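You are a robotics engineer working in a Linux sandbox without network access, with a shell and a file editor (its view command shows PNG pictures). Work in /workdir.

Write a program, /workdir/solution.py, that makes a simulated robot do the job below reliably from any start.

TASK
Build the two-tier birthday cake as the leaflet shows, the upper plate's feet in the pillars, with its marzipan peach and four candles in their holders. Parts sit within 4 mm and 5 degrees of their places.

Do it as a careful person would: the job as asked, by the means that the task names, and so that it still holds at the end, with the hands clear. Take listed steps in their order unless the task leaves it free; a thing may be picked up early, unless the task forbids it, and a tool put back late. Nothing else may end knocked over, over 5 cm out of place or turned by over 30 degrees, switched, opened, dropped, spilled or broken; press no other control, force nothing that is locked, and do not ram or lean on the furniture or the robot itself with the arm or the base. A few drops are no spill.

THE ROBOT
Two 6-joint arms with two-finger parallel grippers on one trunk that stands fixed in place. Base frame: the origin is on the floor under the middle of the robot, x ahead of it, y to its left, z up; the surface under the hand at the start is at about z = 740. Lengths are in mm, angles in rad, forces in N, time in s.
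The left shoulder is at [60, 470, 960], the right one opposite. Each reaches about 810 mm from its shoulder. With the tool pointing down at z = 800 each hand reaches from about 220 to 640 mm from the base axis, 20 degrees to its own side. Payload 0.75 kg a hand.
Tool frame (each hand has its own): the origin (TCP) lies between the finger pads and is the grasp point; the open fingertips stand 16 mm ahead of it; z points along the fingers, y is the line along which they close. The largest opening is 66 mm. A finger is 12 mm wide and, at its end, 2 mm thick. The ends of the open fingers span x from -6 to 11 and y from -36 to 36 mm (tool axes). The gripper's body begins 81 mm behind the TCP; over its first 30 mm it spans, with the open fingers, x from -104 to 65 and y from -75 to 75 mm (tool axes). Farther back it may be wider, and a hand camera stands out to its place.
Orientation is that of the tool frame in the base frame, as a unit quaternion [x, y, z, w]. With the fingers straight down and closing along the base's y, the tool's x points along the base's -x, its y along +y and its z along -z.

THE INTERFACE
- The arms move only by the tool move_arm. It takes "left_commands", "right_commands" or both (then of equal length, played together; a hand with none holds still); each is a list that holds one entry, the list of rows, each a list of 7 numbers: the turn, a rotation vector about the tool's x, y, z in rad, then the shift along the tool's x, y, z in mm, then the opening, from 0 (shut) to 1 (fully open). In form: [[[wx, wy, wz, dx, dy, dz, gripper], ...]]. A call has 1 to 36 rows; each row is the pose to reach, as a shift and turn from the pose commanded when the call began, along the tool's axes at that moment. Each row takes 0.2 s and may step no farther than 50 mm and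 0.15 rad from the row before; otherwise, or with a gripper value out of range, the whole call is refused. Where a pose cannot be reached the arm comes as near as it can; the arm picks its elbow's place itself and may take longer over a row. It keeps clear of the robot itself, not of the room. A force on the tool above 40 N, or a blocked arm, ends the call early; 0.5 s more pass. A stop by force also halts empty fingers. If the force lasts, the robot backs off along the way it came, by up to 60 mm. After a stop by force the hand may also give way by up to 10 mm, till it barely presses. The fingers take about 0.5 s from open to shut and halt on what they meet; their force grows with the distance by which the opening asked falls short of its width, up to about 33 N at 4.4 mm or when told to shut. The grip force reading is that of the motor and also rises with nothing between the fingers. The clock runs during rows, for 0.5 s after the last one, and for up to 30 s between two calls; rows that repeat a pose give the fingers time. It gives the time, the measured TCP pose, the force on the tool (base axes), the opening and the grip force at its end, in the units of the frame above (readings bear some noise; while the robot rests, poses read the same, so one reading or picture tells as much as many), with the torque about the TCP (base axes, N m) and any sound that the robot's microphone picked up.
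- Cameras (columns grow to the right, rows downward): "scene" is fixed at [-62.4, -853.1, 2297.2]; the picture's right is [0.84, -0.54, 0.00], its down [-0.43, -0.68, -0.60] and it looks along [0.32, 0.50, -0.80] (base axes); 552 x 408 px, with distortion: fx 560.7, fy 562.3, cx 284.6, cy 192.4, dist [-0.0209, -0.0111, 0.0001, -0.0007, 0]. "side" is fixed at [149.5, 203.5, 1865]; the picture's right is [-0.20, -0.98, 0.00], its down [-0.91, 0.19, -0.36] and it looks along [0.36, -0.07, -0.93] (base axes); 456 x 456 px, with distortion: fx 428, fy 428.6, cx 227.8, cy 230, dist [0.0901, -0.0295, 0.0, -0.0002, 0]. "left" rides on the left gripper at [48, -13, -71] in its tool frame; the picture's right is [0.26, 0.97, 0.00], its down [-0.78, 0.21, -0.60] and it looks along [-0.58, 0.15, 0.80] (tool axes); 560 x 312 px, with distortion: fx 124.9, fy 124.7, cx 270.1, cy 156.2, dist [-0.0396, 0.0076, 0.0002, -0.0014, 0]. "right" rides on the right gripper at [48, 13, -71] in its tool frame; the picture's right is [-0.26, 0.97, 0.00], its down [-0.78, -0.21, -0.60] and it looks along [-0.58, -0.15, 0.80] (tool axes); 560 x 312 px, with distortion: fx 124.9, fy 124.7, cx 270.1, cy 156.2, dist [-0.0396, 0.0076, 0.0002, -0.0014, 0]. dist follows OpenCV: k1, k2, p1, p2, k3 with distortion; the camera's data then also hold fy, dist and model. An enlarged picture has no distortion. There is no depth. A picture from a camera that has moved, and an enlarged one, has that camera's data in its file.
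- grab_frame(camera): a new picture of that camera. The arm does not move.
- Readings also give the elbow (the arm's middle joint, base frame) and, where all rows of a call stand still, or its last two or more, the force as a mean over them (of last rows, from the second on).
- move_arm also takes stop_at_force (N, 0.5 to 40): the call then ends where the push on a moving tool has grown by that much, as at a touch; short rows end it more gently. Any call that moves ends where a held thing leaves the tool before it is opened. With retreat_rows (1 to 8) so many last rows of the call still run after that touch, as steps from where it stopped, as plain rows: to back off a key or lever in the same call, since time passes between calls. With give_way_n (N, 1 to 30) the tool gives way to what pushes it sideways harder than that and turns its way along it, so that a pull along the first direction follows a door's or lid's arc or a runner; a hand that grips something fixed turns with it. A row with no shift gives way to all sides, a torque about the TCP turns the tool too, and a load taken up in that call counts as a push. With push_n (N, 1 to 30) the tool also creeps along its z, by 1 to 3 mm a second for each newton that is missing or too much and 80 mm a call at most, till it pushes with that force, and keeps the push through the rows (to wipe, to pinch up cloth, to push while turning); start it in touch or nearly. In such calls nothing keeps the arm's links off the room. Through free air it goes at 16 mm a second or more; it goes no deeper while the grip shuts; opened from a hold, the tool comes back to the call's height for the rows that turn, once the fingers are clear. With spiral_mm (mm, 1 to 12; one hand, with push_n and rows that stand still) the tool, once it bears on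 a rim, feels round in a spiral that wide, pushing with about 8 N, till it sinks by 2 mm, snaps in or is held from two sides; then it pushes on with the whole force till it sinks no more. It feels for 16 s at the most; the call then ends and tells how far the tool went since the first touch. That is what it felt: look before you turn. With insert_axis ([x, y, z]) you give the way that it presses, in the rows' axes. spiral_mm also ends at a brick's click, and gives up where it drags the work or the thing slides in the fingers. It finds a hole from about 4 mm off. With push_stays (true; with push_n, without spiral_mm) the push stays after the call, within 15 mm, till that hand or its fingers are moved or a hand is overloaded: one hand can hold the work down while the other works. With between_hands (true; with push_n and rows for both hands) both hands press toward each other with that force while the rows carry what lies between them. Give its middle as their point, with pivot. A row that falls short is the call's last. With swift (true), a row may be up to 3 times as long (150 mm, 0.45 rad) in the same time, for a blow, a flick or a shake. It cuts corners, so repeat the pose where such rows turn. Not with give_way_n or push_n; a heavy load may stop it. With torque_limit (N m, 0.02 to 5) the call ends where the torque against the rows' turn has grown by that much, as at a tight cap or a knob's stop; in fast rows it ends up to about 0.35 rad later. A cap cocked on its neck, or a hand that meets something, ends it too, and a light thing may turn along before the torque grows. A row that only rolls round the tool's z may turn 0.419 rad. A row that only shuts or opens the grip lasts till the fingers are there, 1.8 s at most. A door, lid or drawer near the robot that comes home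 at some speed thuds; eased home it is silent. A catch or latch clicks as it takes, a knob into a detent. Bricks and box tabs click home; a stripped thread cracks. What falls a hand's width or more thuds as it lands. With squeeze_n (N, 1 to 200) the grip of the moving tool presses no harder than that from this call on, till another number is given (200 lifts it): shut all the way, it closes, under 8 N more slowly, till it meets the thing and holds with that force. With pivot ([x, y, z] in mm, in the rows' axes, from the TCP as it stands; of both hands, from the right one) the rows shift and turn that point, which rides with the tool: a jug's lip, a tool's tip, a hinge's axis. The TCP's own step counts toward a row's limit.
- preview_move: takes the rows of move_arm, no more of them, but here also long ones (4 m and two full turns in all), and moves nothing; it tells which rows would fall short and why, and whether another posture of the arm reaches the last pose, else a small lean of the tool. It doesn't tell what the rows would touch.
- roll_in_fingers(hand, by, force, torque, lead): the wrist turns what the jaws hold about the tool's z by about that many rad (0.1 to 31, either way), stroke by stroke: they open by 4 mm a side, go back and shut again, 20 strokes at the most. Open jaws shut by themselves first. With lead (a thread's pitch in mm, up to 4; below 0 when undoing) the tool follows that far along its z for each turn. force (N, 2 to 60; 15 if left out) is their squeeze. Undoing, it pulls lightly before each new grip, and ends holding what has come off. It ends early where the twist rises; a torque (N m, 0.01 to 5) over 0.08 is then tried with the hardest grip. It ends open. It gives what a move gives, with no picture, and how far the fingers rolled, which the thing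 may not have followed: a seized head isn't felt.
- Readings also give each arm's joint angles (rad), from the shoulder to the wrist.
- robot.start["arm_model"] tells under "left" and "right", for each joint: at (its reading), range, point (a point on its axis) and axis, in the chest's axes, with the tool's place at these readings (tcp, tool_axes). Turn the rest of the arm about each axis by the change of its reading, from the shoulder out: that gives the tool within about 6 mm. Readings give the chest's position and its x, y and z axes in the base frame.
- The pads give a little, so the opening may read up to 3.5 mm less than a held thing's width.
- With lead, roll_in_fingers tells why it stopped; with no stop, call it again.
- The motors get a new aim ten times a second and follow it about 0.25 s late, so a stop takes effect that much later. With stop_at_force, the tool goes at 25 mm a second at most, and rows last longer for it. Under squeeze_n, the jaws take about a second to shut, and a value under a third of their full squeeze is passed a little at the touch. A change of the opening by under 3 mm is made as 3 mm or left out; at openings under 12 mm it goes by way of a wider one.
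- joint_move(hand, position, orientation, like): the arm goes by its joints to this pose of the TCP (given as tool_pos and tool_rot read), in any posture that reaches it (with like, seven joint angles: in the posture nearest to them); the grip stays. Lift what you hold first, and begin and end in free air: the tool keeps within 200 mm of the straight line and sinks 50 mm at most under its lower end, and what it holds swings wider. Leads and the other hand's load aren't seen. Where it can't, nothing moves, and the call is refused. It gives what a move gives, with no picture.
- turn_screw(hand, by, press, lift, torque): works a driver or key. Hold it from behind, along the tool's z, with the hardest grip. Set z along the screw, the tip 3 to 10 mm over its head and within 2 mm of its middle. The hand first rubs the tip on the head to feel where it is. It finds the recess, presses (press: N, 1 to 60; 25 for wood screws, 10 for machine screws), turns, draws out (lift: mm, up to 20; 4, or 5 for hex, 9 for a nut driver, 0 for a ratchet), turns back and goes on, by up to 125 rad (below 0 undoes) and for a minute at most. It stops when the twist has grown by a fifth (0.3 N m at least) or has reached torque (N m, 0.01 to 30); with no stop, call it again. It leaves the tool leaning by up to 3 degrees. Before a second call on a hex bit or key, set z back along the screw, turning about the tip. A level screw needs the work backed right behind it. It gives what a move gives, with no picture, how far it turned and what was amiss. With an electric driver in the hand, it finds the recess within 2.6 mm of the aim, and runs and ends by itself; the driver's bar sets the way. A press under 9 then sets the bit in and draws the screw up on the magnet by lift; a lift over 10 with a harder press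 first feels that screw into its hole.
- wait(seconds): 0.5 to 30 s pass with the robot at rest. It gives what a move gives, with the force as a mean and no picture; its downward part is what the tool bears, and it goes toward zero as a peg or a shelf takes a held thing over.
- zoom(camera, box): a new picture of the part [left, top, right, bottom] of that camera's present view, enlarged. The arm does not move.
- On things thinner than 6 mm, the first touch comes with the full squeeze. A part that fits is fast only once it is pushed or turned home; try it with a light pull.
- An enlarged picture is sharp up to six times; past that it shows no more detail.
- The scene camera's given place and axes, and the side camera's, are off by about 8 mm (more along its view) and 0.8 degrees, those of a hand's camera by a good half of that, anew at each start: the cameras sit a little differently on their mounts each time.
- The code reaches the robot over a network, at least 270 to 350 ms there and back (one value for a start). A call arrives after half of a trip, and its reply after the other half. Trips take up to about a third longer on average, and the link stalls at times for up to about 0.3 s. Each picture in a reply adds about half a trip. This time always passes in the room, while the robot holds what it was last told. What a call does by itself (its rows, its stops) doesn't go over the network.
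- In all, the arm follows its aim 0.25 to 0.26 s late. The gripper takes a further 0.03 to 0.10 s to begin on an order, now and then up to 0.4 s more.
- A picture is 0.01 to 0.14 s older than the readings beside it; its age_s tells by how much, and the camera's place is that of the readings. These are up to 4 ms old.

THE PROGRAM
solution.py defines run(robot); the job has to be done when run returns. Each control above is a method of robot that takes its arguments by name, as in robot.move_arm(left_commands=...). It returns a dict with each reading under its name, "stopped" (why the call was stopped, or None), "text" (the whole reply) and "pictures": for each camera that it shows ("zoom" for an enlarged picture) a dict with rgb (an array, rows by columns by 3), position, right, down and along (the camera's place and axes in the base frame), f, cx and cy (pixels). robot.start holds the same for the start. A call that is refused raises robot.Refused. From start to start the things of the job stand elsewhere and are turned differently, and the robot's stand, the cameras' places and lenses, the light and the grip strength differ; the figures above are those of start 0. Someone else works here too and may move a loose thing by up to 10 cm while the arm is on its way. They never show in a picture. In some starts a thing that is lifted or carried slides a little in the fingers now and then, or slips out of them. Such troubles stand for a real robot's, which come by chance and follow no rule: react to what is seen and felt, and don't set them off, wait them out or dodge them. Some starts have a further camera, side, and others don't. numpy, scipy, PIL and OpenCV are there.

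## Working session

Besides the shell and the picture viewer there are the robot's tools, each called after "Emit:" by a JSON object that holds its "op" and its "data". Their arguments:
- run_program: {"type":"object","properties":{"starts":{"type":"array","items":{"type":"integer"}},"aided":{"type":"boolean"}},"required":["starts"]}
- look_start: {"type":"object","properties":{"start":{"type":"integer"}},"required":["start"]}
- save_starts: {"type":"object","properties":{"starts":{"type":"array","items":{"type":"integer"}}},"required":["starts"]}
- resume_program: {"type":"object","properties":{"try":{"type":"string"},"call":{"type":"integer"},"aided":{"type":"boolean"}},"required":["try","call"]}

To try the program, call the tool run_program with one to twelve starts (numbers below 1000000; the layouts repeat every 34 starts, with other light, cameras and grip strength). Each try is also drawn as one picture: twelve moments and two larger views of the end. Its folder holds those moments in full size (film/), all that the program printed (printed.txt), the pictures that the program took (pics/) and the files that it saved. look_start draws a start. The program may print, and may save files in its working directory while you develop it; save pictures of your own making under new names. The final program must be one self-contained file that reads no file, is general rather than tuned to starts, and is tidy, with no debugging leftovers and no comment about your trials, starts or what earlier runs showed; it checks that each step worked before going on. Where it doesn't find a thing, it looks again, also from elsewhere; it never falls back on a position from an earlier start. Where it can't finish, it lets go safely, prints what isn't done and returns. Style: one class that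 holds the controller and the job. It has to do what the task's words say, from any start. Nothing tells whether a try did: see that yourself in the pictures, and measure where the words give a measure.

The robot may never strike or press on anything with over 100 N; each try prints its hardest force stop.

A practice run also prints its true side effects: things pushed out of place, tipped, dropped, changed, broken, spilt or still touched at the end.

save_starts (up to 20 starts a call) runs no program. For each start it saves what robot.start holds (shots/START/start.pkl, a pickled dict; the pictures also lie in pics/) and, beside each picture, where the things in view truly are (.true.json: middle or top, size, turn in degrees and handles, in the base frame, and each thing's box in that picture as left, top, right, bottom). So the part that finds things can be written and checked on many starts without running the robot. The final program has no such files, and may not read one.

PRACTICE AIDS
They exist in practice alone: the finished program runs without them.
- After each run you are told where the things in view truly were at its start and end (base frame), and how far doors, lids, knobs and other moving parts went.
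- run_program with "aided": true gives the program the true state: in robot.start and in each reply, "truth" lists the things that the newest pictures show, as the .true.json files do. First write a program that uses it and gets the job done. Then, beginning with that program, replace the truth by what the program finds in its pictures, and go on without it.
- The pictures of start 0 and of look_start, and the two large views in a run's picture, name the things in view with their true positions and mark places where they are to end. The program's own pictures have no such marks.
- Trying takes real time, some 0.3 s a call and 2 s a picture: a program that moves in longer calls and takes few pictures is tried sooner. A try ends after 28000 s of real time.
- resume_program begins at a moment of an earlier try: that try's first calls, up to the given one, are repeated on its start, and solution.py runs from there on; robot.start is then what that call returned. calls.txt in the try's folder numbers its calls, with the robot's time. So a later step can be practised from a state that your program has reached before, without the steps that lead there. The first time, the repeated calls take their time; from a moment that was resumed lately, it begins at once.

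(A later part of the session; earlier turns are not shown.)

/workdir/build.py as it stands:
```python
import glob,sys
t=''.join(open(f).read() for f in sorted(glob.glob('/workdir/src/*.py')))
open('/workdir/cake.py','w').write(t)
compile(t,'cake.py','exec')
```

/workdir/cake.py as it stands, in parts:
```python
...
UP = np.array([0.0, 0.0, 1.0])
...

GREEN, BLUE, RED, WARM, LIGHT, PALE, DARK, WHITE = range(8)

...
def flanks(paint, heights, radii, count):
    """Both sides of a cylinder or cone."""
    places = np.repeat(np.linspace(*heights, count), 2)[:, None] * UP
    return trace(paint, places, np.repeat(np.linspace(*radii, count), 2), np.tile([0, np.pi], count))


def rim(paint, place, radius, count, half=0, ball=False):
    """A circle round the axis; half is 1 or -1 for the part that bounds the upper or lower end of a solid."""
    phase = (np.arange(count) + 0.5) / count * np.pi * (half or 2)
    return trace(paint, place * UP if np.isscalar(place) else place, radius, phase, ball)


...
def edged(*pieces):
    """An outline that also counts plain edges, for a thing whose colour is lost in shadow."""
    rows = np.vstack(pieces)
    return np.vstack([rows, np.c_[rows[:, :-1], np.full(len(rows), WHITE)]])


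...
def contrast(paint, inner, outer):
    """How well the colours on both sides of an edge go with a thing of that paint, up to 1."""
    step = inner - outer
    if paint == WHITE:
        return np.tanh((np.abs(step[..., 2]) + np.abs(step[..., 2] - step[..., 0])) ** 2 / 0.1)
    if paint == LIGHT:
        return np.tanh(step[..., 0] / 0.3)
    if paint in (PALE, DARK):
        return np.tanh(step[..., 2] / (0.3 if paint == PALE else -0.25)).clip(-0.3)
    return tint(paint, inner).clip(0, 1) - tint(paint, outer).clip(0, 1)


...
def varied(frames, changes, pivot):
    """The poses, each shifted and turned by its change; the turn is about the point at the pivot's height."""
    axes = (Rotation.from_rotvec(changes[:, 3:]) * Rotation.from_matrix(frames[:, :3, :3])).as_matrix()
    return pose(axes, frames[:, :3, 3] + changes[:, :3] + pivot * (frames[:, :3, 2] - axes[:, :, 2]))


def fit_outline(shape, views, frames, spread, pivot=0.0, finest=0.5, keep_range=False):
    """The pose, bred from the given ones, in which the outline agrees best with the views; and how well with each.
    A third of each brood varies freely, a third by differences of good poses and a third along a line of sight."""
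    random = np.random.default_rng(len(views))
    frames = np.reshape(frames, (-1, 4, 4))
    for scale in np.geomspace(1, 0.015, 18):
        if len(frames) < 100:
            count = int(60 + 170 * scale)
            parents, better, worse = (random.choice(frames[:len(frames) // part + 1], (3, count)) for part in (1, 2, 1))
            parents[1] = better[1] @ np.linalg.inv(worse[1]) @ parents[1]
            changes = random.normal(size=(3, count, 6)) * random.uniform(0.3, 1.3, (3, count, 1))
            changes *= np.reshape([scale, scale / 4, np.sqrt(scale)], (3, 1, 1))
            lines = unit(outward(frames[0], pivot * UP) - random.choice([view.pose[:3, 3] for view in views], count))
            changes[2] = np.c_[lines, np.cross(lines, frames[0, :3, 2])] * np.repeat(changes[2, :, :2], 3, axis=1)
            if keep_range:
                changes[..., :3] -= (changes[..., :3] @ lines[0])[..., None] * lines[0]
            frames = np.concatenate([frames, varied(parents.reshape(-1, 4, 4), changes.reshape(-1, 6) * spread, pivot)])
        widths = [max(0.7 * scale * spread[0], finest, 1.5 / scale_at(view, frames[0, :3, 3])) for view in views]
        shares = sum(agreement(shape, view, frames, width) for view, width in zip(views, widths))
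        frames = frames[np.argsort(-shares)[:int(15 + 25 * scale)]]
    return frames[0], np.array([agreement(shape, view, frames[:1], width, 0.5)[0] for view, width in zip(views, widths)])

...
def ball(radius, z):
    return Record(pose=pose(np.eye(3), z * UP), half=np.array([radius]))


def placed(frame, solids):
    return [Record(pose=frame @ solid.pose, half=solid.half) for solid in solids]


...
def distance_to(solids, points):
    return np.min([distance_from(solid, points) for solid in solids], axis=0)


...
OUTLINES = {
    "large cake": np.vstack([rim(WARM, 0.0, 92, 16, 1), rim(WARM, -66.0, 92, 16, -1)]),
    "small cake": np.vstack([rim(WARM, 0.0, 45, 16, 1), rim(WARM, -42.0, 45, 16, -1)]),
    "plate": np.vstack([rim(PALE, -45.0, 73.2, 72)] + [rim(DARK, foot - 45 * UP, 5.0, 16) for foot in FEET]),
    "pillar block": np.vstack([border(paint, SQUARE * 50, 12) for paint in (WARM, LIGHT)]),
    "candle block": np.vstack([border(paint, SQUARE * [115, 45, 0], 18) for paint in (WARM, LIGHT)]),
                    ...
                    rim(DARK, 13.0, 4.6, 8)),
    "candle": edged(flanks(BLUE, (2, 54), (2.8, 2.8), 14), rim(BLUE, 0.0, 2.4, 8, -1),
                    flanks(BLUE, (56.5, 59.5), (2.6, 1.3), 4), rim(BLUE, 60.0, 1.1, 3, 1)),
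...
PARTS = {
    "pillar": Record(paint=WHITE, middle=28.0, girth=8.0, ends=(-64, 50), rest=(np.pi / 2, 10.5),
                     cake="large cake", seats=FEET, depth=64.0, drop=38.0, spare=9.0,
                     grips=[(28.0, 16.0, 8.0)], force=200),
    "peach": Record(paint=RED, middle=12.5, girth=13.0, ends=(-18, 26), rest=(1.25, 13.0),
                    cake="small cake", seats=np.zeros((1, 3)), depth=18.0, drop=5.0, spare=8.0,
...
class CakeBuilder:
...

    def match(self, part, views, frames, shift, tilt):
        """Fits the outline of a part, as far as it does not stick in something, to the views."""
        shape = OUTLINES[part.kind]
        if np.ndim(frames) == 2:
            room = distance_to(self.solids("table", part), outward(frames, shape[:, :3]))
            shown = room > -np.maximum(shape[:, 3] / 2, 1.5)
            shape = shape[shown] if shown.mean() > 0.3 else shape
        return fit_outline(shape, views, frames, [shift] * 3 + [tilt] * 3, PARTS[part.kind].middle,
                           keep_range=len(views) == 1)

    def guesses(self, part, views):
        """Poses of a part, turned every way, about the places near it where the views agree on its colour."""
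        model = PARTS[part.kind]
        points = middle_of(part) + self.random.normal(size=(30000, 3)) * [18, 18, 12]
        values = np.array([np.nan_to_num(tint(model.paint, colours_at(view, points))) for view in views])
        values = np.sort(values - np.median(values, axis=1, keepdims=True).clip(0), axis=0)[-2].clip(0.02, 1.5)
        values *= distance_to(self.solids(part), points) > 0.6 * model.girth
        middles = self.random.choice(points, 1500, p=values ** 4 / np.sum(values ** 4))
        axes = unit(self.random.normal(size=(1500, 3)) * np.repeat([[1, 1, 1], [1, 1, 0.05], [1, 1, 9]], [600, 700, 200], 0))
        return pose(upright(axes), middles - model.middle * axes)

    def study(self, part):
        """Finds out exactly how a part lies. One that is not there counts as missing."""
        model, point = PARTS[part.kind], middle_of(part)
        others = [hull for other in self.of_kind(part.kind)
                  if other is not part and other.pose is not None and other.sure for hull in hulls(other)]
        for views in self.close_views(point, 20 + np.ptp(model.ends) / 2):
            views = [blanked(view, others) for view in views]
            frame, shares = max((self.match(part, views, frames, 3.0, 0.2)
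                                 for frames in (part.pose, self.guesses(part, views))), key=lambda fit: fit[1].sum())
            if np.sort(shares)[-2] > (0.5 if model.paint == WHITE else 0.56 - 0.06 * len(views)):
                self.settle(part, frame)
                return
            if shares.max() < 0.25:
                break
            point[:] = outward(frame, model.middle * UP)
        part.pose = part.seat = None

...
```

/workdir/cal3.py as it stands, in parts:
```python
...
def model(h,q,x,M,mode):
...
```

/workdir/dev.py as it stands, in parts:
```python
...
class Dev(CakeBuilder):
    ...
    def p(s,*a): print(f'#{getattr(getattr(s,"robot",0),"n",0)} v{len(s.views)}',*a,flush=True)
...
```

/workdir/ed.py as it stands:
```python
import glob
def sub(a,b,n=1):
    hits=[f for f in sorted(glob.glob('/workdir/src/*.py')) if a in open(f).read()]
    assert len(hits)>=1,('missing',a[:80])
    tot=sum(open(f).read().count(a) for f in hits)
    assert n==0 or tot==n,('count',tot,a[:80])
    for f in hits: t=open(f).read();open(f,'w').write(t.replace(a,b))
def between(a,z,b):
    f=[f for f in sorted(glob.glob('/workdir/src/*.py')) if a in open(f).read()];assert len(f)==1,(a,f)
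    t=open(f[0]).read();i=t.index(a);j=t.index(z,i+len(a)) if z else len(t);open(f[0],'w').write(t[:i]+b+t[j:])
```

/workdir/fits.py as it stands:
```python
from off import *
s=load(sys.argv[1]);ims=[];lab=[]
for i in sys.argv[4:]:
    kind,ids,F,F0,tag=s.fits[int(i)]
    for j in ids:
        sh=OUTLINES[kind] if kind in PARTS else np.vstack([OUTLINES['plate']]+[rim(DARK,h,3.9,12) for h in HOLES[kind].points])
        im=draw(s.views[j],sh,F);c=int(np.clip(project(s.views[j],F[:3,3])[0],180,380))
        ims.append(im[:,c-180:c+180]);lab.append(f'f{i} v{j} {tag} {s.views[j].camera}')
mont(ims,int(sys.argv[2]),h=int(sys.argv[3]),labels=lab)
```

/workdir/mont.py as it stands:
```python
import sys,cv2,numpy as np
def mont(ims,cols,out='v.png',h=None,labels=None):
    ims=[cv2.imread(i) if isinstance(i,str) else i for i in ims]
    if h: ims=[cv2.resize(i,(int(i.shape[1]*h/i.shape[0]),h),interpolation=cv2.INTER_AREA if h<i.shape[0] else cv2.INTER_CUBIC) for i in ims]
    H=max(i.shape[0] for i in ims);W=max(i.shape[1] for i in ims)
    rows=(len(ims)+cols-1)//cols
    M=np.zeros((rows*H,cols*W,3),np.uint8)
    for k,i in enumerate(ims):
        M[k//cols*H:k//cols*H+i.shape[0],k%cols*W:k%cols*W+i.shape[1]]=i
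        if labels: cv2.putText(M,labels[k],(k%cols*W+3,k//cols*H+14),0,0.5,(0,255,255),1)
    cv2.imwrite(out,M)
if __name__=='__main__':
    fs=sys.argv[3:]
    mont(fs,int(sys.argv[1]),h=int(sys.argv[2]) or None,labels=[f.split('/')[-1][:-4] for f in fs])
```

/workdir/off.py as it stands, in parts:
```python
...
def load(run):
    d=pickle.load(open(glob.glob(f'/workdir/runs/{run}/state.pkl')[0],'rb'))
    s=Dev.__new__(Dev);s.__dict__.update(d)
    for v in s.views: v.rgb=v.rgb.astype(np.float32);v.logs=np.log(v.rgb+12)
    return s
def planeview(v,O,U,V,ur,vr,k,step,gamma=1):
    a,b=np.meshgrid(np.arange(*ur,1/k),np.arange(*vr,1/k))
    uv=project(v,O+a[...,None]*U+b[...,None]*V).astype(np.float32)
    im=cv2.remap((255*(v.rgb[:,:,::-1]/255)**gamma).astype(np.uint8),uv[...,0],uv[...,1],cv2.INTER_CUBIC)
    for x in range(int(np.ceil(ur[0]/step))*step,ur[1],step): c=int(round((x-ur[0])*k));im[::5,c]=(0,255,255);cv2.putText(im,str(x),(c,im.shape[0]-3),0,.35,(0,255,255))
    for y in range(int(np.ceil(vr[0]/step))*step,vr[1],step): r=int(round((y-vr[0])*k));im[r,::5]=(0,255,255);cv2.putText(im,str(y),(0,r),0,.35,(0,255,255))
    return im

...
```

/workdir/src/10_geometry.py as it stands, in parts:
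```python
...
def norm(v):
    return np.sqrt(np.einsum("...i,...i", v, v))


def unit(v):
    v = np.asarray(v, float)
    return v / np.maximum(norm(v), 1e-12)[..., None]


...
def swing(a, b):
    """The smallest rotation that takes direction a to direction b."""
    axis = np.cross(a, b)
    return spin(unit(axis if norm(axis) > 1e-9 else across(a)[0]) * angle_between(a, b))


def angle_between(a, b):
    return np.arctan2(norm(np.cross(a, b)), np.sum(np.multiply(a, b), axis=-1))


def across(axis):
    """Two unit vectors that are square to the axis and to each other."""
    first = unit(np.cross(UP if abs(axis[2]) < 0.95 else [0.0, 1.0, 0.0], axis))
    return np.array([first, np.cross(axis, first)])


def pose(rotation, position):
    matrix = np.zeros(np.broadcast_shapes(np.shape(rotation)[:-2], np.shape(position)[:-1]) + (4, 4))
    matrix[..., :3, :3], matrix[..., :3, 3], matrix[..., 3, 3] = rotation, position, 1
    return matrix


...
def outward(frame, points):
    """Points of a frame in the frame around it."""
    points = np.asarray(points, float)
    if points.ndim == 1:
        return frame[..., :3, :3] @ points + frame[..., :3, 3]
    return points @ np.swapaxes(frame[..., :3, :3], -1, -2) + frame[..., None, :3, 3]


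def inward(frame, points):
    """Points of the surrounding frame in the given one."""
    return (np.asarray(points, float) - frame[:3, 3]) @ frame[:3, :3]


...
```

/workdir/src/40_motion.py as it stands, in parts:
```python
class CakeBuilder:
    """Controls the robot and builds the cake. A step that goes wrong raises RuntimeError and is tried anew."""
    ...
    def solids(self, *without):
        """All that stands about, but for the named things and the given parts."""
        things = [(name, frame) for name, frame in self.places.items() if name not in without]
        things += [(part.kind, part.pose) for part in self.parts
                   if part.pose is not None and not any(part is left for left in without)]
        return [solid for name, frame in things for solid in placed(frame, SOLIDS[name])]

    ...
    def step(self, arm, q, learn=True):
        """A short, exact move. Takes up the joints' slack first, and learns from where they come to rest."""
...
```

```bash
cd /workdir; cut -c1-150 runs/041_start35/log.txt | grep -v 'split\|MARK' | sed -n '/^#1156.*SETBACK/,/^#1352.*SETBACK/p' | grep -v 'confirm peach'; python3 fits.py 041_start35 4 312 69 70 77 78 79
```

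```text
#1156 v163 SETBACK RuntimeError('the candle is not home in its seat') ['fill', 'insert']
#1166 v165  track small cake [-0.09  0.62 -0.1   0.17] [0.49 0.51]
#1166 v165  f81 confirm holder [498.0, 31.4, 925.8] t0.0@0 [0.6 0.6] d [ 0.4 -0.1 -0.4]
#1166 v165  f82 confirm holder [529.2, 0.3, 925.8] t0.0@0 [0.58 0.48] d [ 0.2 -0.5 -0.3]
#1166 v165  f83 confirm holder [528.2, 63.2, 926.2] t0.0@0 [0.53 0.62] d [ 0.   0.4 -0. ]
#1166 v165  f84 confirm holder [558.8, 32.0, 925.8] t0.0@0 [0.41 0.55] d [-0.7 -0.2 -0.4]
#1166 v165 PICK candle right [562.5, 33.6, 961.0] t8.9@6 worth 3.68 w6.0 slope 33 inpart 25 head 28 camup False
#1176 v166  f86 pick candle [562.6, 34.1, 961.9] t8.9@6 [0.86] d [0.1 0.5 0.9]
#1180 v166   at [ 0.5 -0.2  0.5] 0.3
#1187 v166  gap 4.7 23.1
#1187 v166 INSERT candle 1 head 12 [559.57  32.22 921.68] [ 0.96  0.85  0.9  -1.11  0.77  1.32]
#1193 v167  track small cake [-0.32 -0.84  0.    0.48] [0.47]
#1197 v169  f87 sight_load candle [559.1, 30.8, 984.8] t2.1@-127 [0.36 0.52] d [-0.6 -0.8 -4.3]
#1199 v169   at [ 0.  -0.4  0.4] 0.4
#1201 v171  f88 sight_load candle [560.1, 31.6, 978.4] t1.4@-33 [0.38 0.55] d [0.8 0.3 1.2]
#1209 v171   at [ 0.6 -0.4  1. ] 0.4
#1211 v171   at [-0.3  0.2  1.9] 0.2
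#1212 v171   at [-0.7  0.6 -1.1] 0.2
#1213 v171   at [-0.5  0.5  1. ] 0.2
#1213 v171  release [558.8, 32.4, 925.2] t0.2@-103
#1220 v173  f89 confirm candle [558.9, 33.1, 962.0] t0.0@0 [0.7  0.78] d [-0.3  1.5  0.4]
#1220 v173 PICK candle right [508.0, -204.0, 786.0] t0.0@0 worth 4.49 w6.0 slope 25 inpart 25 head -24 camup False
#1228 v174  f90 pick candle [507.9, -204.1, 785.8] t0.0@-0 [0.83] d [-0.1 -0.1 -0.2]
#1232 v174   at [-0.4 -0.5 -0.7] 0.2
#1238 v174  gap 4.5 23.3
#1238 v174 INSERT candle 0 head -0 [528.89   0.02 921.68] [ 1.02  0.79  1.02 -1.19  0.99  1.53]
#1245 v175  track small cake [-0.31  0.49  0.   -0.49] [0.44]
#1249 v177  f91 sight_load candle [528.7, -0.4, 981.1] t3.9@-63 [0.35 0.43] d [-0.6 -0.8 -8. ]
#1251 v177   at [ 0.2 -0.3 -0.1] 0.3
#1253 v179  f92 sight_load candle [528.3, 1.0, 980.0] t1.2@146 [0.37 0.45] d [-0.1  0.8  3.4]
#1259 v179   at [0.1 0.  0.1] 0.2
#1261 v179   at [0.2 0.1 2.1] 0.2
#1262 v179   at [0.3 0.2 1.6] 0.1
#1263 v179   at [ 0.1 -0.1  0.9] 0.2
#1263 v179  release [528.3, 0.5, 925.1] t0.1@-11
#1270 v181  f93 confirm candle [528.2, 2.0, 962.1] t0.0@0 [0.68 0.82] d [-0.1  1.5  0.5]
#1270 v181 PICK candle right [508.3, -249.0, 786.0] t0.0@0 worth 4.49 w6.0 slope 25 inpart 25 head -24 camup False
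#1278 v182  f94 pick candle [508.2, -249.1, 785.8] t0.0@-0 [0.83] d [-0.1 -0.1 -0.2]
#1282 v182   at [-0.3  0.1 -0.6] 0.3
#1288 v182  gap 4.5 23.5
#1288 v182 INSERT candle 2 head 18 [527.57  62.51 921.68] [ 1.01  0.82  0.95 -1.13  0.7   1.33]
#1296 v183  track small cake [ 0.89 -1.88  0.   -0.81] [0.4]
#1301 v185  f95 sight_load candle [528.6, 59.4, 991.5] t1.6@-64 [0.55 0.46] d [-0.4 -0.9  0.5]
#1308 v185   at [ 0.2 -0.2  1.8] 0.3
#1310 v187  f96 sight_load candle [529.4, 60.2, 978.2] t0.6@-26 [0.52 0.45] d [ 0.2 -0.2 -0.2]
#1318 v187   at [0.4 0.3 2.1] 0.2
#1320 v187   at [0.5 0.1 2.9] 0.6
#1321 v187   at [-0.1  0.2  3.3] 0.5
#1323 v187   at [1.  0.8 5.1] 1.0
#1323 v187  release [530.6, 61.5, 929.4] t0.8@-179
  #1327 SOUND heard: thud
#1330 v189  f97 confirm candle [525.1, 35.2, 970.4] t0.0@0 [0.56 0.4 ] d [ -3.8 -25.4   8.7]
#1344 v191  f98 study candle [529.7, 50.7, 946.4] t67.5@-84 [0.23 0.32] d [  4.6  15.5 -24. ]
#1344 v191  f99 study candle [493.5, 13.4, 984.9] t131.1@132 [0.23 0.24] d global
#1348 v192  f100 study candle [502.3, 33.6, 945.2] t50.3@13 [0.31 0.3  0.22] d [-22.8  -1.7 -25.2]
#1348 v192  f101 study candle [509.4, 36.5, 934.6] t74.0@-141 [0.22 0.23 0.32] d global
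#1352 v193  f102 study candle [514.1, 39.5, 930.4] t108.7@-130 [0.19 0.32 0.38 0.22] d [-11.    4.2 -40. ]
#1352 v193  f103 study candle [518.4, 36.9, 947.3] t59.2@-114 [0.23 0.23 0.2  0.21] d global
#1352 v193 SETBACK RuntimeError('the candle is not home in its seat') ['fill', 'insert']
```

View /workdir/v.png

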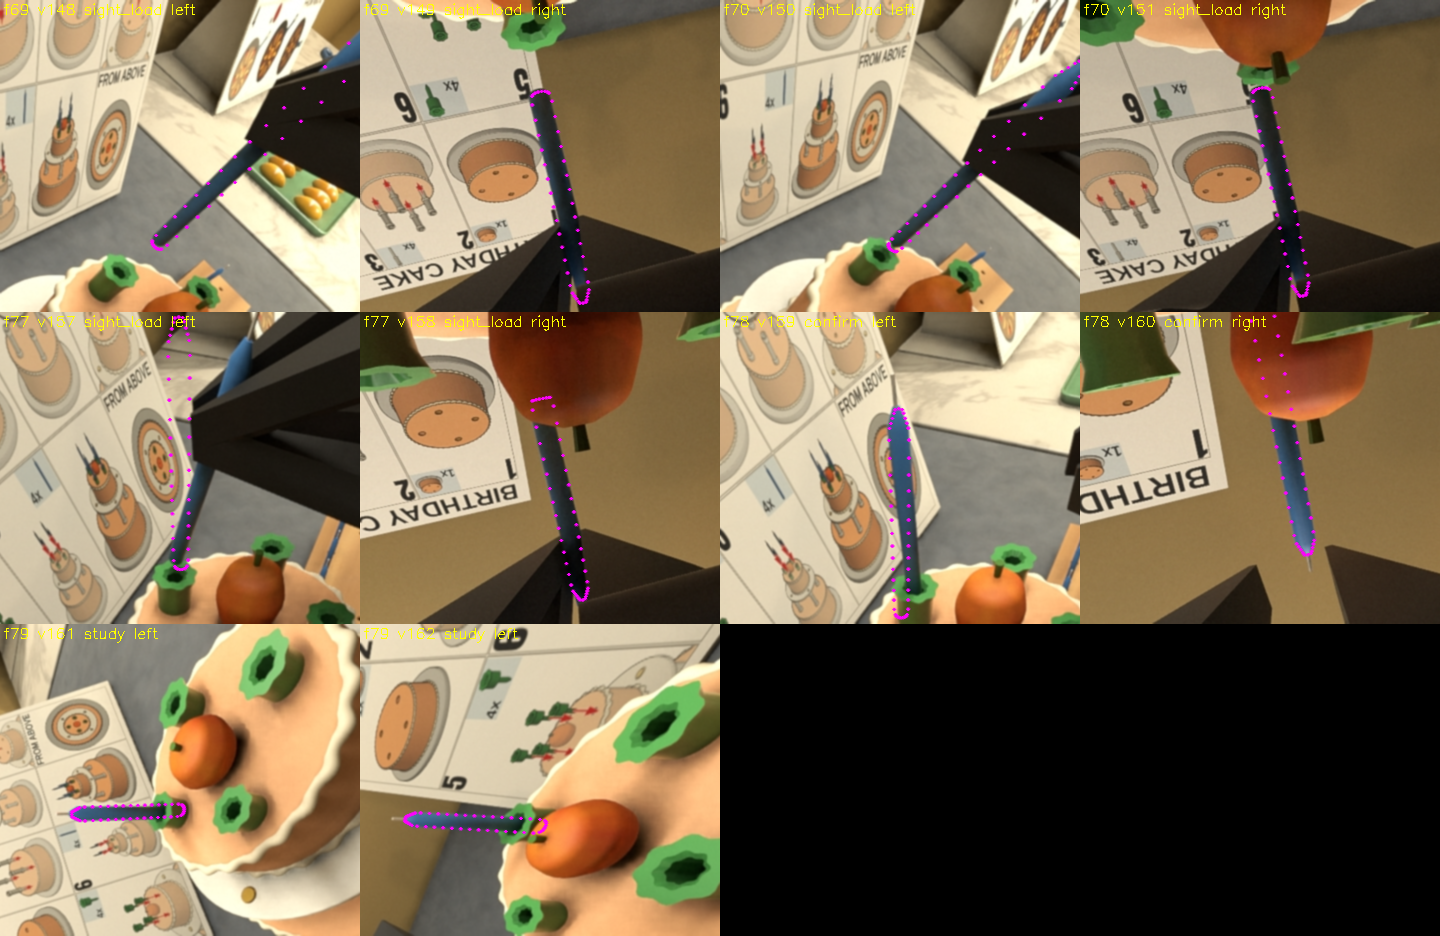

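```bash
cd /workdir; cp -r src src_041; cat > e2.py <<'E'
from ed import *
sub('''finest=0.5, keep_range=False):''','''finest=0.5, keep_range=False, doubt=lambda frames: 0):''')
sub('''        frames = frames[np.argsort(-shares)[:int(15''','''        frames = frames[np.argsort(doubt(frames) - shares)[:int(15''')
between('''    def match(self, part''','''    def guesses(''','''    def match(self, part, views, guess, shift, tilt, covers=()):
        """Fits the outline of a part, as far as it does not stick in something, near a guessed pose."""
        shape, middle = OUTLINES[part.kind], PARTS[part.kind].middle
        room = distance_to([*covers, *self.solids("table", part)], outward(guess, shape[:, :3]))
        shown = room > -np.maximum(shape[:, 3] / 2, 1.5)

        def doubt(frames):
            return 0.02 * (norm(inward(guess, outward(frames, middle * UP))[:, :2]) / min(shift, 3)) ** 2

        return fit_outline(shape[shown] if shown.mean() > 0.3 else shape, views, guess, [shift] * 3 + [tilt] * 3, middle,
                           keep_range=len(views) == 1, doubt=doubt)

''')
sub('''            frame, shares = max((self.match(part, views, frames, 3.0, 0.2)
                                 for frames in (part.pose, self.guesses(part, views))), key=lambda fit: fit[1].sum())
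''','''            fresh = fit_outline(OUTLINES[part.kind], views, self.guesses(part, views), [3] * 3 + [0.2] * 3, model.middle)[0]
            frame, shares = max((self.match(part, views, guess, 3.0, 0.2) for guess in (part.pose, fresh)),
                                key=lambda fit: fit[1].sum())
''')
E
python3 e2.py; python3 build.py; cat > t3.py <<'E'
from off import *
import io,contextlib
# robustness of the in-hand fit: perturbed guesses, with and without the finger cover
kind=sys.argv[1];rng=np.random.default_rng(0)
for run in sys.argv[2:]:
    s=load(run);s.parts=[p for p in s.parts if p.kind!=kind]
    for i,(k,ids,F,F0,tag) in enumerate(list(s.fits)):
        if tag!='sight_load' or k!=kind: continue
        V=[s.views[j] for j in ids];m=PARTS[k].middle;own=min(V,key=lambda v:v.gaps[v.camera]);T=own.tools[own.camera];out=[]
        for cov in ([],placed(T,[ball(12.5,8)])):
            res=[]
            for t in range(4):
                G=F0 if t==0 else varied(F0[None],np.r_[rng.normal(size=2),(-6,6,0)[t-1],T[:3,1]*(0.1,0.1,-0.25)[t-1]][None],m)[0]
                f,sh=CakeBuilder.match(s,Record(kind=k),V,G,4.,.2,cov);res.append(np.r_[outward(f,PARTS[k].ends[0]*UP),sh])
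            res=np.array(res);out.append(f'{(res[0,:3]-outward(F0,PARTS[k].ends[0]*UP)).round(1)} {res[0,3:]} ptp {np.ptp(res[:,:3],axis=0).round(1)}')
        print(i,*out,sep=' | ')
E
time python3 t3.py candle 041_start35 041_start52
```

```text
69 | [-1.7  0.2  1. ] [0.53 0.42] ptp [0.6 0.1 6.2] | [-1.5 -0.5  0.9] [0.6  0.39] ptp [ 0.2  0.8 10.2]
70 | [0.1 0.5 0. ] [0.51 0.42] ptp [0.5 0.1 6.1] | [-0.2  0.4 -6. ] [0.46 0.52] ptp [0.8 1.  6.1]
76 | [-0.2 -0.3 -6.5] [0.31 0.5 ] ptp [0.1 0.1 6. ] | [-0.1 -0.4 -0.6] [0.51 0.42] ptp [0.1 0.2 0.1]
77 | [-6.9 -0.8  0.9] [0.27 0.43] ptp [32.1  5.  12.6] | [-6.9 -0.8  0.9] [0.27 0.43] ptp [34.7  5.3  7.7]
87 | [ 0.2  0.4 -4.3] [0.36 0.51] ptp [0.1 0.  0.1] | [ 0.3 -0.4 -0.1] [0.52 0.45] ptp [0.1 1.  4.3]
88 | [-0.1  0.7  1.3] [0.38 0.55] ptp [0.1 0.  0. ] | [0.4 0.  5.6] [0.48 0.48] ptp [ 0.4  0.7 12.7]
91 | [-1.8  1.5 -7.8] [0.35 0.43] ptp [0.2 0.1 0.1] | [-1.6  0.2  0. ] [0.49 0.43] ptp [0.4 1.3 7.9]
92 | [0.7 0.2 3.2] [0.37 0.46] ptp [0.1 0.  0.1] | [-0.1  0.1  9.4] [0.4  0.51] ptp [2.3 0.3 2.7]
95 | [-1.   0.1  0.5] [0.55 0.46] ptp [0.3 0.5 5.1] | [-1.   0.2  0.5] [0.6  0.45] ptp [0.8 0.5 6.4]
96 | [-0.2 -0.2 -0.2] [0.52 0.45] ptp [0.1 0.  0. ] | [-0.3 -0.2 -0.2] [0.57 0.42] ptp [0.2 0.1 0.5]
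118 | [ 0.   1.1 -7.9] [0.43 0.48] ptp [0.5 0.  0.3] | [0.6 0.1 0.3] [0.55 0.43] ptp [0.8 1.6 8.7]
119 | [0.  0.3 2.2] [0.43 0.51] ptp [0.3 0.2 0.2] | [0.6 0.5 8.6] [0.44 0.51] ptp [1.2 0.5 6.9]
137 | [ 0.5 -2.2 -1.4] [0.61 0.39] ptp [0.  0.1 0.1] | [ 0.2 -1.8 -1.3] [0.56 0.49] ptp [1.  0.6 0.3]
138 | [ 0.6  0.8 -1.6] [0.55 0.56] ptp [0.1 0.1 0. ] | [0.1 0.7 0.7] [0.48 0.57] ptp [0.4 0.3 6.6]
141 | [ 0.5  0.1 -1.5] [0.49 0.65] ptp [0.2 0.2 1.1] | [ 0.8  0.1 -2.5] [0.44 0.67] ptp [0.5 0.2 1.2]
142 | [ 0.5 -0.1 -0.6] [0.47 0.63] ptp [0.5 0.8 0.8] | [ 0.5 -0.1 -0.5] [0.44 0.59] ptp [0.9 0.5 1.7]
64 | [ 3.5  1.6 -0.9] [0.53 0.6 ] ptp [0.1 0.1 0.1] | [ 3.4  1.6 -0.8] [0.57 0.55] ptp [0.3 0.1 0.7]
65 | [-0.8  0.4 -0.5] [0.55 0.63] ptp [0.  0.1 0. ] | [-0.8  0.5 -0.5] [0.51 0.55] ptp [0.1 0.1 2. ]
71 | [ 0.8 -0.3  2.2] [0.63 0.59] ptp [0.3 0.2 0.2] | [ 0.8 -0.3  2.3] [0.57 0.54] ptp [0.1 0.1 0.2]
72 | [-0.4  0.7 -1.2] [0.58 0.63] ptp [0.  0.1 0. ] | [-0.4  0.7 -1.3] [0.58 0.57] ptp [0.2 0.1 0.8]
75 | [2.6 0.9 1.1] [0.57 0.61] ptp [0.2 0.  0.1] | [2.6 0.8 1.1] [0.56 0.56] ptp [0.2 0.2 0.4]
76 | [-0.7  0.6 -0.9] [0.53 0.6 ] ptp [0.1 0.1 0.1] | [-0.7  0.4 -1. ] [0.52 0.56] ptp [1.  0.5 5.3]
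79 | [ 1.1  1.4 -0.3] [0.59 0.63] ptp [0.1 0.1 0.2] | [ 0.9  1.3 -0.2] [0.61 0.55] ptp [0.5 0.2 1.2]
80 | [ 0.3 -0.3 -0.7] [0.55 0.61] ptp [1.  0.3 0.3] | [-0.8 -0.5 -1. ] [0.55 0.53] ptp [ 0.2  0.4 15.5]
90 | [-0.1  1.6  0.6] [0.65 0.53] ptp [0.1 0.2 0.1] | [-0.1  1.6  0.6] [0.52 0.52] ptp [0.1 0.1 0.1]
91 | [-0.1 -0.3  0.4] [0.64 0.5 ] ptp [0.1 0.5 0.1] | [-0.  -0.5 -0.1] [0.53 0.5 ] ptp [ 0.3  0.5 11.5]
94 | [ 1.9 -0.5 -1.1] [0.5  0.61] ptp [0.2 0.3 0.5] | [ 1.9 -0.6 -1.2] [0.54 0.52] ptp [1.3 0.9 2.4]
95 | [-0.9 -0.   0.6] [0.5 0.6] ptp [0.1 1.7 4.6] | [-0.9 -0.   0.6] [0.47 0.5 ] ptp [0.3 1.9 6.6]
real	1m1.811s
user	0m56.368s
sys	0m5.976s
```

```bash
cd /workdir; python3 fits.py 041_start35 4 312 87 91 92 118
```

```text
(no output)
```

View /workdir/v.png

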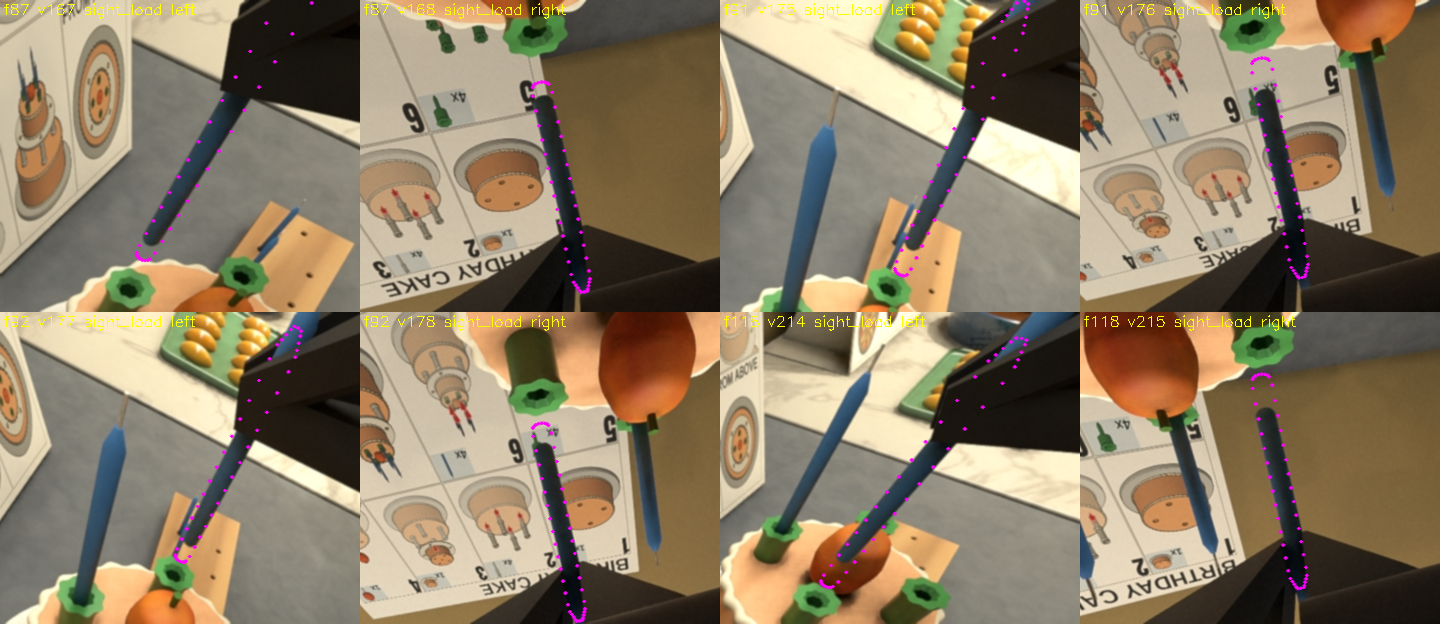

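```bash
cd /workdir; cat > t4.py <<'E'
from off import *
ims=[];lab=[]
for run,I in (('041_start35',(69,95)),('041_start52',(71,90))):
  s=load(run)
  for i in I:
    kind,ids,F=s.fits[i][:3]
    for j in ids:
        v=s.views[j];d=F[:3,3]-v.pose[:3,3];U=unit(np.cross(F[:3,2],d))
        ims.append(planeview(v,F[:3,3],U,-F[:3,2],(-5,5),(-34,6),18,2,.6));lab.append(f'{v.camera} {np.degrees(np.arcsin(-unit(d)[2])):.0f}')
mont(ims,8,h=720,labels=lab)
E
python3 t4.py
```

```text
(no output)
```

View /workdir/v.png

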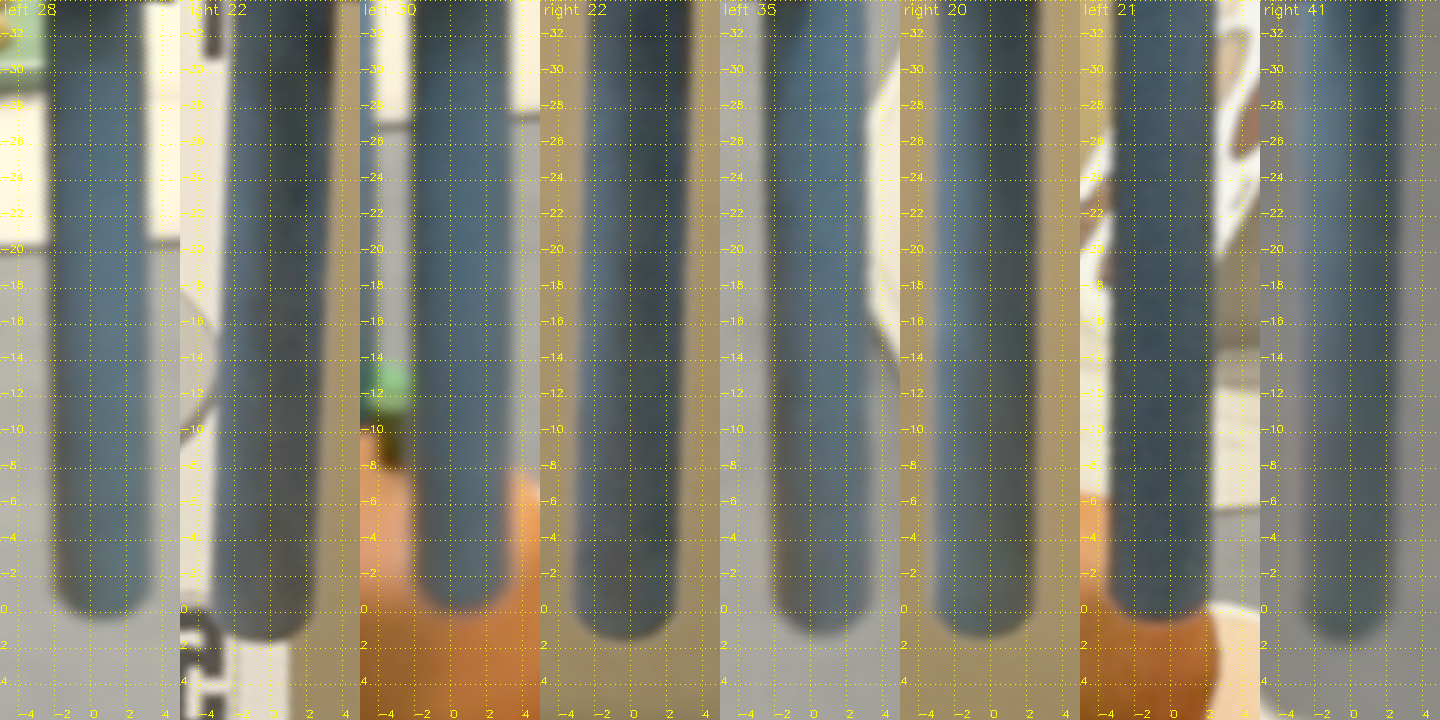

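```bash
cd /workdir; cat > e3.py <<'E'
from ed import *
sub('GREEN, BLUE, RED, WARM, LIGHT, PALE, DARK, WHITE = range(8)','GREEN, BLUE, RED, WARM, LIGHT, PALE, DARK, WHITE, BLANK = range(9)')
sub('''    if paint == WHITE:
        return np.tanh((np.abs(step[..., 2]) + np.abs(step[..., 2] - step[..., 0])) ** 2 / 0.1)
''','''    if paint in (WHITE, BLANK):
        edge = np.tanh((np.abs(step[..., 2]) + np.abs(step[..., 2] - step[..., 0])) ** 2 / 0.1)
        return edge if paint == WHITE else -edge
''')
between('''    "candle": edged(''','''}''','''    "candle": np.vstack([edged(rim(BLUE, 0.0, 2.4, 8, -1), flanks(BLUE, (1.5, 10), (2.7, 2.7), 6),
                               flanks(BLUE, (14, 54), (2.7, 2.7), 12), flanks(BLUE, (56.5, 59.5), (2.6, 1.3), 4),
                               rim(BLUE, 60.0, 1.1, 3, 1)), flanks(BLANK, (-8, -2), (2.7, 2.7), 7)]),
''')
E
python3 e3.py; python3 build.py; sed -i 's/for cov in (\[\],placed(T,\[ball(12.5,8)\])):/for cov in ([],placed(T,[ball(12.5,8)]))[kind=="candle":1+(kind in("candle","pillar"))]:/' t3.py; python3 t3.py candle 041_start35 041_start52
```

```text
69 | [-1.6 -0.3  0.9] [0.49 0.32] ptp [0.2 0.  1. ]
70 | [-0.2  0.5 -6. ] [0.37 0.43] ptp [0.3 1.1 6.2]
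76 | [-0.1 -0.3 -0.5] [0.39 0.38] ptp [0.6 0.3 0.1]
77 | [-1.8 -0.6  0.3] [0.22 0.37] ptp [34.4  5.9  7.2]
87 | [ 0.3  0.1 -0.1] [0.4  0.35] ptp [0.3 0.6 0.9]
88 | [ 0.6 -0.6  4.8] [0.38 0.42] ptp [ 0.3  1.4 11.8]
91 | [-1.8  0.5  0.2] [0.34 0.39] ptp [0.  0.2 0.1]
92 | [ 2.5 -0.3  7.8] [0.31 0.44] ptp [2.8 2.3 9.6]
95 | [-1.   0.3  0.5] [0.48 0.41] ptp [0.1 0.7 0.1]
96 | [-0.3 -0.3  0.4] [0.44 0.36] ptp [3.1 0.4 1. ]
118 | [0.7 0.6 0.6] [0.45 0.39] ptp [0.3 0.9 0.2]
119 | [0.5 0.5 8.8] [0.42 0.49] ptp [0.8 0.1 2.6]
137 | [ 0.1 -1.7 -0.7] [0.46 0.43] ptp [1.5 0.6 0.7]
138 | [ 0.2  0.9 -0. ] [0.43 0.51] ptp [0.5 0.3 4.2]
141 | [ 0.8  0.5 -2.6] [0.38 0.54] ptp [0.4 0.6 1.2]
142 | [ 0.1 -1.2  1. ] [0.45 0.5 ] ptp [0.9 1.5 1.4]
64 | [ 3.2  1.4 -0.7] [0.45 0.48] ptp [0.1 0.1 0.4]
65 | [-0.4 -0.1  1.1] [0.44 0.45] ptp [1.2 0.5 1.9]
71 | [ 0.9 -0.3  2.2] [0.47 0.46] ptp [0.2 0.1 0.1]
72 | [ 0.6  0.9 -1.4] [0.41 0.46] ptp [ 1.1  0.2 12.8]
75 | [2.8 1.1 1.1] [0.44 0.41] ptp [0.  0.  0.1]
76 | [-0.6  0.7 -0.9] [0.37 0.48] ptp [1.2 0.4 5.3]
79 | [ 2.4  1.4 -0.4] [0.43 0.48] ptp [2.  0.1 1.4]
80 | [ 0.4 -0.5 -0.7] [0.49 0.52] ptp [0.6 1.  3.1]
90 | [0.1 1.6 0.9] [0.38 0.4 ] ptp [1.3 0.5 0.9]
91 | [ 0.  -1.   0.3] [0.48 0.4 ] ptp [ 1.   1.6 13.8]
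94 | [ 1.6 -0.2 -0.5] [0.44 0.45] ptp [0.4 0.7 0.7]
95 | [-1.5  1.2  0.5] [0.34 0.42] ptp [0.8 1.1 1.5]
```

```bash
cd /workdir; python3 t3.py holder 041_start35 041_start52; python3 t3.py peach 041_start35 041_start52 041_start44;  python3 t3.py pillar 041_start35
```

```text
50 | [-2.9  1.  -1.5] [0.52 0.45] ptp [2.2 2.6 0.5]
51 | [1.8 0.7 1.6] [0.55 0.43] ptp [1.4 0.8 0.2]
54 | [-0.2  0.6 -0.6] [0.32 0.46] ptp [0.3 0.2 0. ]
55 | [ 0.1 -0.8 -0.6] [0.31 0.42] ptp [0.3 0.2 0.2]
61 | [ 0.   1.4 -4.4] [0.35 0.42] ptp [0.5 2.3 0.4]
62 | [1.8 0.5 2.1] [0.32 0.4 ] ptp [1.3 0.7 0.2]
65 | [ 3.   0.  -0.8] [0.3  0.46] ptp [2.3 0.4 0.8]
66 | [-0.5 -0.8 -0.1] [0.32 0.43] ptp [0.1 0.1 0. ]
45 | [-0.1 -1.4 -0.9] [0.46 0.37] ptp [0.1 0.1 0.1]
46 | [-0.6 -0.6  2.7] [0.45 0.3 ] ptp [0.7 3.  0.5]
49 | [-0.8  0.4 -2.3] [0.25 0.55] ptp [0.1 0.2 0.1]
50 | [ 0.9 -0.2  2.3] [0.36 0.51] ptp [0.1 0.1 0. ]
56 | [ 0.1  0.9 -1.4] [0.43 0.36] ptp [1.2 1.5 0.5]
57 | [ 0.3 -2.   1.4] [0.54 0.3 ] ptp [0.4 1.8 0.3]
60 | [ 2.3  2.3 -1.1] [0.33 0.47] ptp [0.9 2.4 0.1]
61 | [-2.1  0.3 -0. ] [0.37 0.49] ptp [1.1 0.6 0.2]
43 | [2.3 0.3 0.2] [0.58 0.5 ] ptp [0.1 0.  0. ]
44 | [ 0.  -0.7  0.7] [0.63 0.45] ptp [0.  0.1 0. ]
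38 | [ 1.5 -1.6  0. ] [0.49 0.39] ptp [0.6 0.2 0. ]
39 | [-1.3  0.1  1.3] [0.39 0.38] ptp [ 4.9 29.1 23.6]
37 | [ 0.   0.2 -1.5] [0.47 0.54] ptp [0.  0.1 0. ]
38 | [ 0.2 -0.3  1.7] [0.32 0.59] ptp [0.1 0.1 0. ]
17 | [-1.   2.3 -0. ] [0.75 0.68] ptp [0.1 0.2 0.1] | [-0.7  2.6  0. ] [0.73 0.68] ptp [0.7 0.8 0.3]
18 | [ 1.2  0.5 -0.1] [0.75 0.66] ptp [0.1 0.1 0. ] | [ 1.2  0.5 -0. ] [0.72 0.66] ptp [0.4 0.2 0.4]
21 | [ 1.4 -0.6  1.6] [0.78 0.66] ptp [0.  0.3 0. ] | [ 1.4 -0.5 -0.1] [0.73 0.68] ptp [0.1 0.2 1.7]
22 | [-0.4 -0.1 -1. ] [0.76 0.62] ptp [0.  0.2 0.1] | [-0.3  0.  -1. ] [0.74 0.61] ptp [0.  0.2 0.1]
25 | [ 0.4  2.8 -2.5] [0.79 0.43] ptp [0.1 0.2 0.2] | [ 0.5  2.8 -2.5] [0.77 0.44] ptp [0.1 0.1 0.2]
26 | [ 0.7 -0.2  1.8] [0.79 0.6 ] ptp [0.1 0.3 0. ] | [ 0.7 -0.2  1.9] [0.77 0.61] ptp [0.1 0.4 0.2]
29 | [-2.3  0.7  2.5] [0.7  0.65] ptp [0.2 0.1 0.1] | [-2.1  0.6  2.7] [0.7  0.65] ptp [0.1 0.2 0.2]
30 | [ 0.5 -0.7  0.5] [0.68 0.67] ptp [0.1 0.2 0. ] | [ 0.5 -0.9  0.5] [0.66 0.68] ptp [0.1 0.3 0.3]
```

```bash
cd /workdir; cat >> src/25_outline.py <<'E'


def triangulate(shape, views, frame, ends, pivot):
    """Refines the pose of a thing with ends at these heights in each view by itself, since two cameras never agree
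    quite, and joins what they see across the thing. Returns the pose and the share of the outline in each view."""
    ends = np.outer(ends, UP)
    terms, values, shares = [0.1 * np.eye(3)], [np.zeros((3, 2))], []
    for view in views:
        seen, share = fit_outline(shape, [view], frame, [1.2] * 3 + [0.05] * 3, pivot, keep_range=True)
        terms.append(across(unit(frame[:3, 3] - view.pose[:3, 3])) * [[1.0], [0.3]])
        values.append(terms[-1] @ (outward(seen, ends) - outward(frame, ends)).T)
        shares.append(share[0])
    low, high = outward(frame, ends) + np.linalg.lstsq(np.vstack(terms), np.vstack(values), rcond=None)[0].T
    axes = swing(frame[:3, 2], unit(high - low)) @ frame[:3, :3]
    return pose(axes, low - axes @ ends[0]), np.array(shares)
E
python3 build.py; cat > t5.py <<'E'
from off import *
kind=sys.argv[1];rng=np.random.default_rng(0);M=PARTS[kind];m=M.middle
def fit(V,G,T,play):
    shape=OUTLINES[kind]
    if kind in('candle','pillar'): shape=shape[norm(inward(T,outward(G,shape[:,:3]))-[3,0,8])>11]
    doubt=lambda fr:0.02*(norm((inward(G,outward(fr,m*UP))-m*UP)/[3,3,6]))**2
    f,sh=cake._fit(shape,V,G,[play]*3+[.05*play]*3,m,finest=1.0,doubt=doubt) if 0 else fit_outline(shape,V,G,[play]*3+[.05*play]*3,m,finest=1.0,doubt=doubt)
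    return triangulate(shape,V,f,M.ends,m)
for run in sys.argv[2:]:
    s=load(run);prev=None
    for i,(k,ids,F,F0,tag) in enumerate(list(s.fits)):
        if tag!='sight_load' or k!=kind: continue
        V=[s.views[j] for j in ids];own=min(V,key=lambda v:v.gaps[v.camera]);T=own.tools[own.camera]
        if prev and prev[0]==i-1:
            G=T@prev[1];f,sh=fit(V,G,T,1.5);print('   second',(outward(f,M.ends[0]*UP)-outward(G,M.ends[0]*UP)).round(1),np.degrees(angle_between(f[:3,2],G[:3,2])).round(1),sh);continue
        res=[]
        for t in range(4):
            G=F0 if t==0 else varied(F0[None],np.r_[rng.normal(size=2),(-5,5,0)[t-1],T[:3,1]*(0.1,0.1,-0.25)[t-1]][None],m)[0]
            f,sh=fit(V,G,T,4.);res.append(np.r_[outward(f,M.ends[0]*UP),sh])
            if t==0: prev=(i,np.linalg.inv(T)@f)
        res=np.array(res);print(i,f'{(res[0,:3]-outward(F0,M.ends[0]*UP)).round(1)} {res[0,3:]} ptp {np.ptp(res[:,:3],axis=0).round(1)}',end='')
E
for k in candle holder peach; do python3 t5.py $k 041_start35 041_start52; done
```

```text
69 [-1.6 -0.2  1.1] [0.55 0.34] ptp [0.  0.1 0.2]   second [ 0.3  0.4 -2.4] 1.2 [0.48 0.43]
76 [-0.1 -0.3 -0.7] [0.42 0.38] ptp [0.1 0.2 0.5]   second [-0.1  0.3  1.1] 0.6 [0.51 0.27]
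87 [ 1.  -5.5 -4.6] [0.46 0.33] ptp [0.9 5.9 4.8]   second [-0.2  5.4  4.9] 2.7 [0.37 0.4 ]
91 [-1.9  0.7 -0.1] [0.37 0.38] ptp [0.1 0.2 0.2]   second [ 0.1  0.6 -2.9] 0.7 [0.32 0.39]
95 [-1.1  0.3  0.9] [0.53 0.38] ptp [0.2 0.4 0.3]   second [ 2.8 -0.2 -0.9] 3.3 [0.5  0.44]
118 [0.6 0.3 0.5] [0.46 0.47] ptp [0.1 0.4 0.8]   second [0.4 0.3 0.1] 2.8 [0.46 0.41]
137 [ 0.3 -2.2 -0.9] [0.51 0.38] ptp [0.2 0.6 0.3]   second [ 0.5  0.8 -3.9] 2.1 [0.44 0.46]
141 [ 0.6  0.3 -1.1] [0.41 0.55] ptp [0.2 0.2 0.4]   second [-0.6 -0.5  1. ] 1.0 [0.42 0.52]
64 [ 3.3  1.3 -0.7] [0.48 0.55] ptp [0.  0.  0.2]   second [-0.7  0.3  1.4] 0.4 [0.46 0.49]
71 [ 0.9 -0.5  2.3] [0.53 0.54] ptp [0.1 0.1 0.4]   second [-0.7  1.1 -3.8] 0.5 [0.5  0.51]
75 [2.9 1.  1. ] [0.5  0.48] ptp [0.1 0.3 0. ]   second [ 0.4  0.8 -3. ] 1.2 [0.45 0.53]
79 [1.  0.8 0.7] [0.49 0.53] ptp [0.  0.  0.2]   second [-0.1  0.2 -1.5] 0.7 [0.48 0.47]
90 [-1.2  1.   1.2] [0.45 0.48] ptp [0.  0.2 0.7]   second [-0.3 -0.3 -1.8] 0.2 [0.46 0.46]
94 [ 2.  -0.4 -0.7] [0.49 0.48] ptp [0.1 0.8 0.8]   second [-1.5  0.1  0.7] 1.5 [0.38 0.46]
50 [-0.8 -1.4 -2.4] [0.45 0.38] ptp [0.1 0.4 0.1]   second [0.2 0.2 1.4] 1.0 [0.45 0.39]
54 [-0.7  0.4 -1. ] [0.32 0.49] ptp [0.2 0.2 0.2]   second [ 1.  -0.7 -0.5] 2.1 [0.32 0.44]
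61 [ 0.4 -0.7 -3.3] [0.53 0.38] ptp [0.1 0.  0.1]   second [0.4 0.1 2.5] 0.9 [0.52 0.38]
65 [ 0.4  0.4 -0.9] [0.35 0.52] ptp [0.2 0.  0.1]   second [-0.5 -0.3  0.3] 0.5 [0.33 0.51]
45 [-1.1 -1.  -0.3] [0.48 0.37] ptp [0.2 0.7 0.9]   second [ 0.1 -0.5  2.1] 1.5 [0.52 0.34]
49 [-1.4 -0.1 -1.7] [0.35 0.58] ptp [0.2 0.2 0.2]   second [1.6 0.4 2.3] 1.1 [0.37 0.53]
56 [-1.  -0.7 -0.7] [0.54 0.37] ptp [0.1 0.1 0.1]   second [0.1 0.1 1.3] 0.4 [0.53 0.34]
60 [ 1.3 -0.4 -1. ] [0.36 0.48] ptp [0.1 0.2 0.1]   second [-0.7  1.  -0. ] 0.6 [0.34 0.49]
43 [2.4 0.3 0.6] [0.62 0.52] ptp [0. 0. 0.]   second [-0.  -0.7  0.5] 0.4 [0.64 0.45]
38 [ 1.  -2.  -1.6] [0.5  0.43] ptp [2.9 0.9 1.8]   second [ 0.8 -0.4  0.4] 2.9 [0.46 0.45]
```

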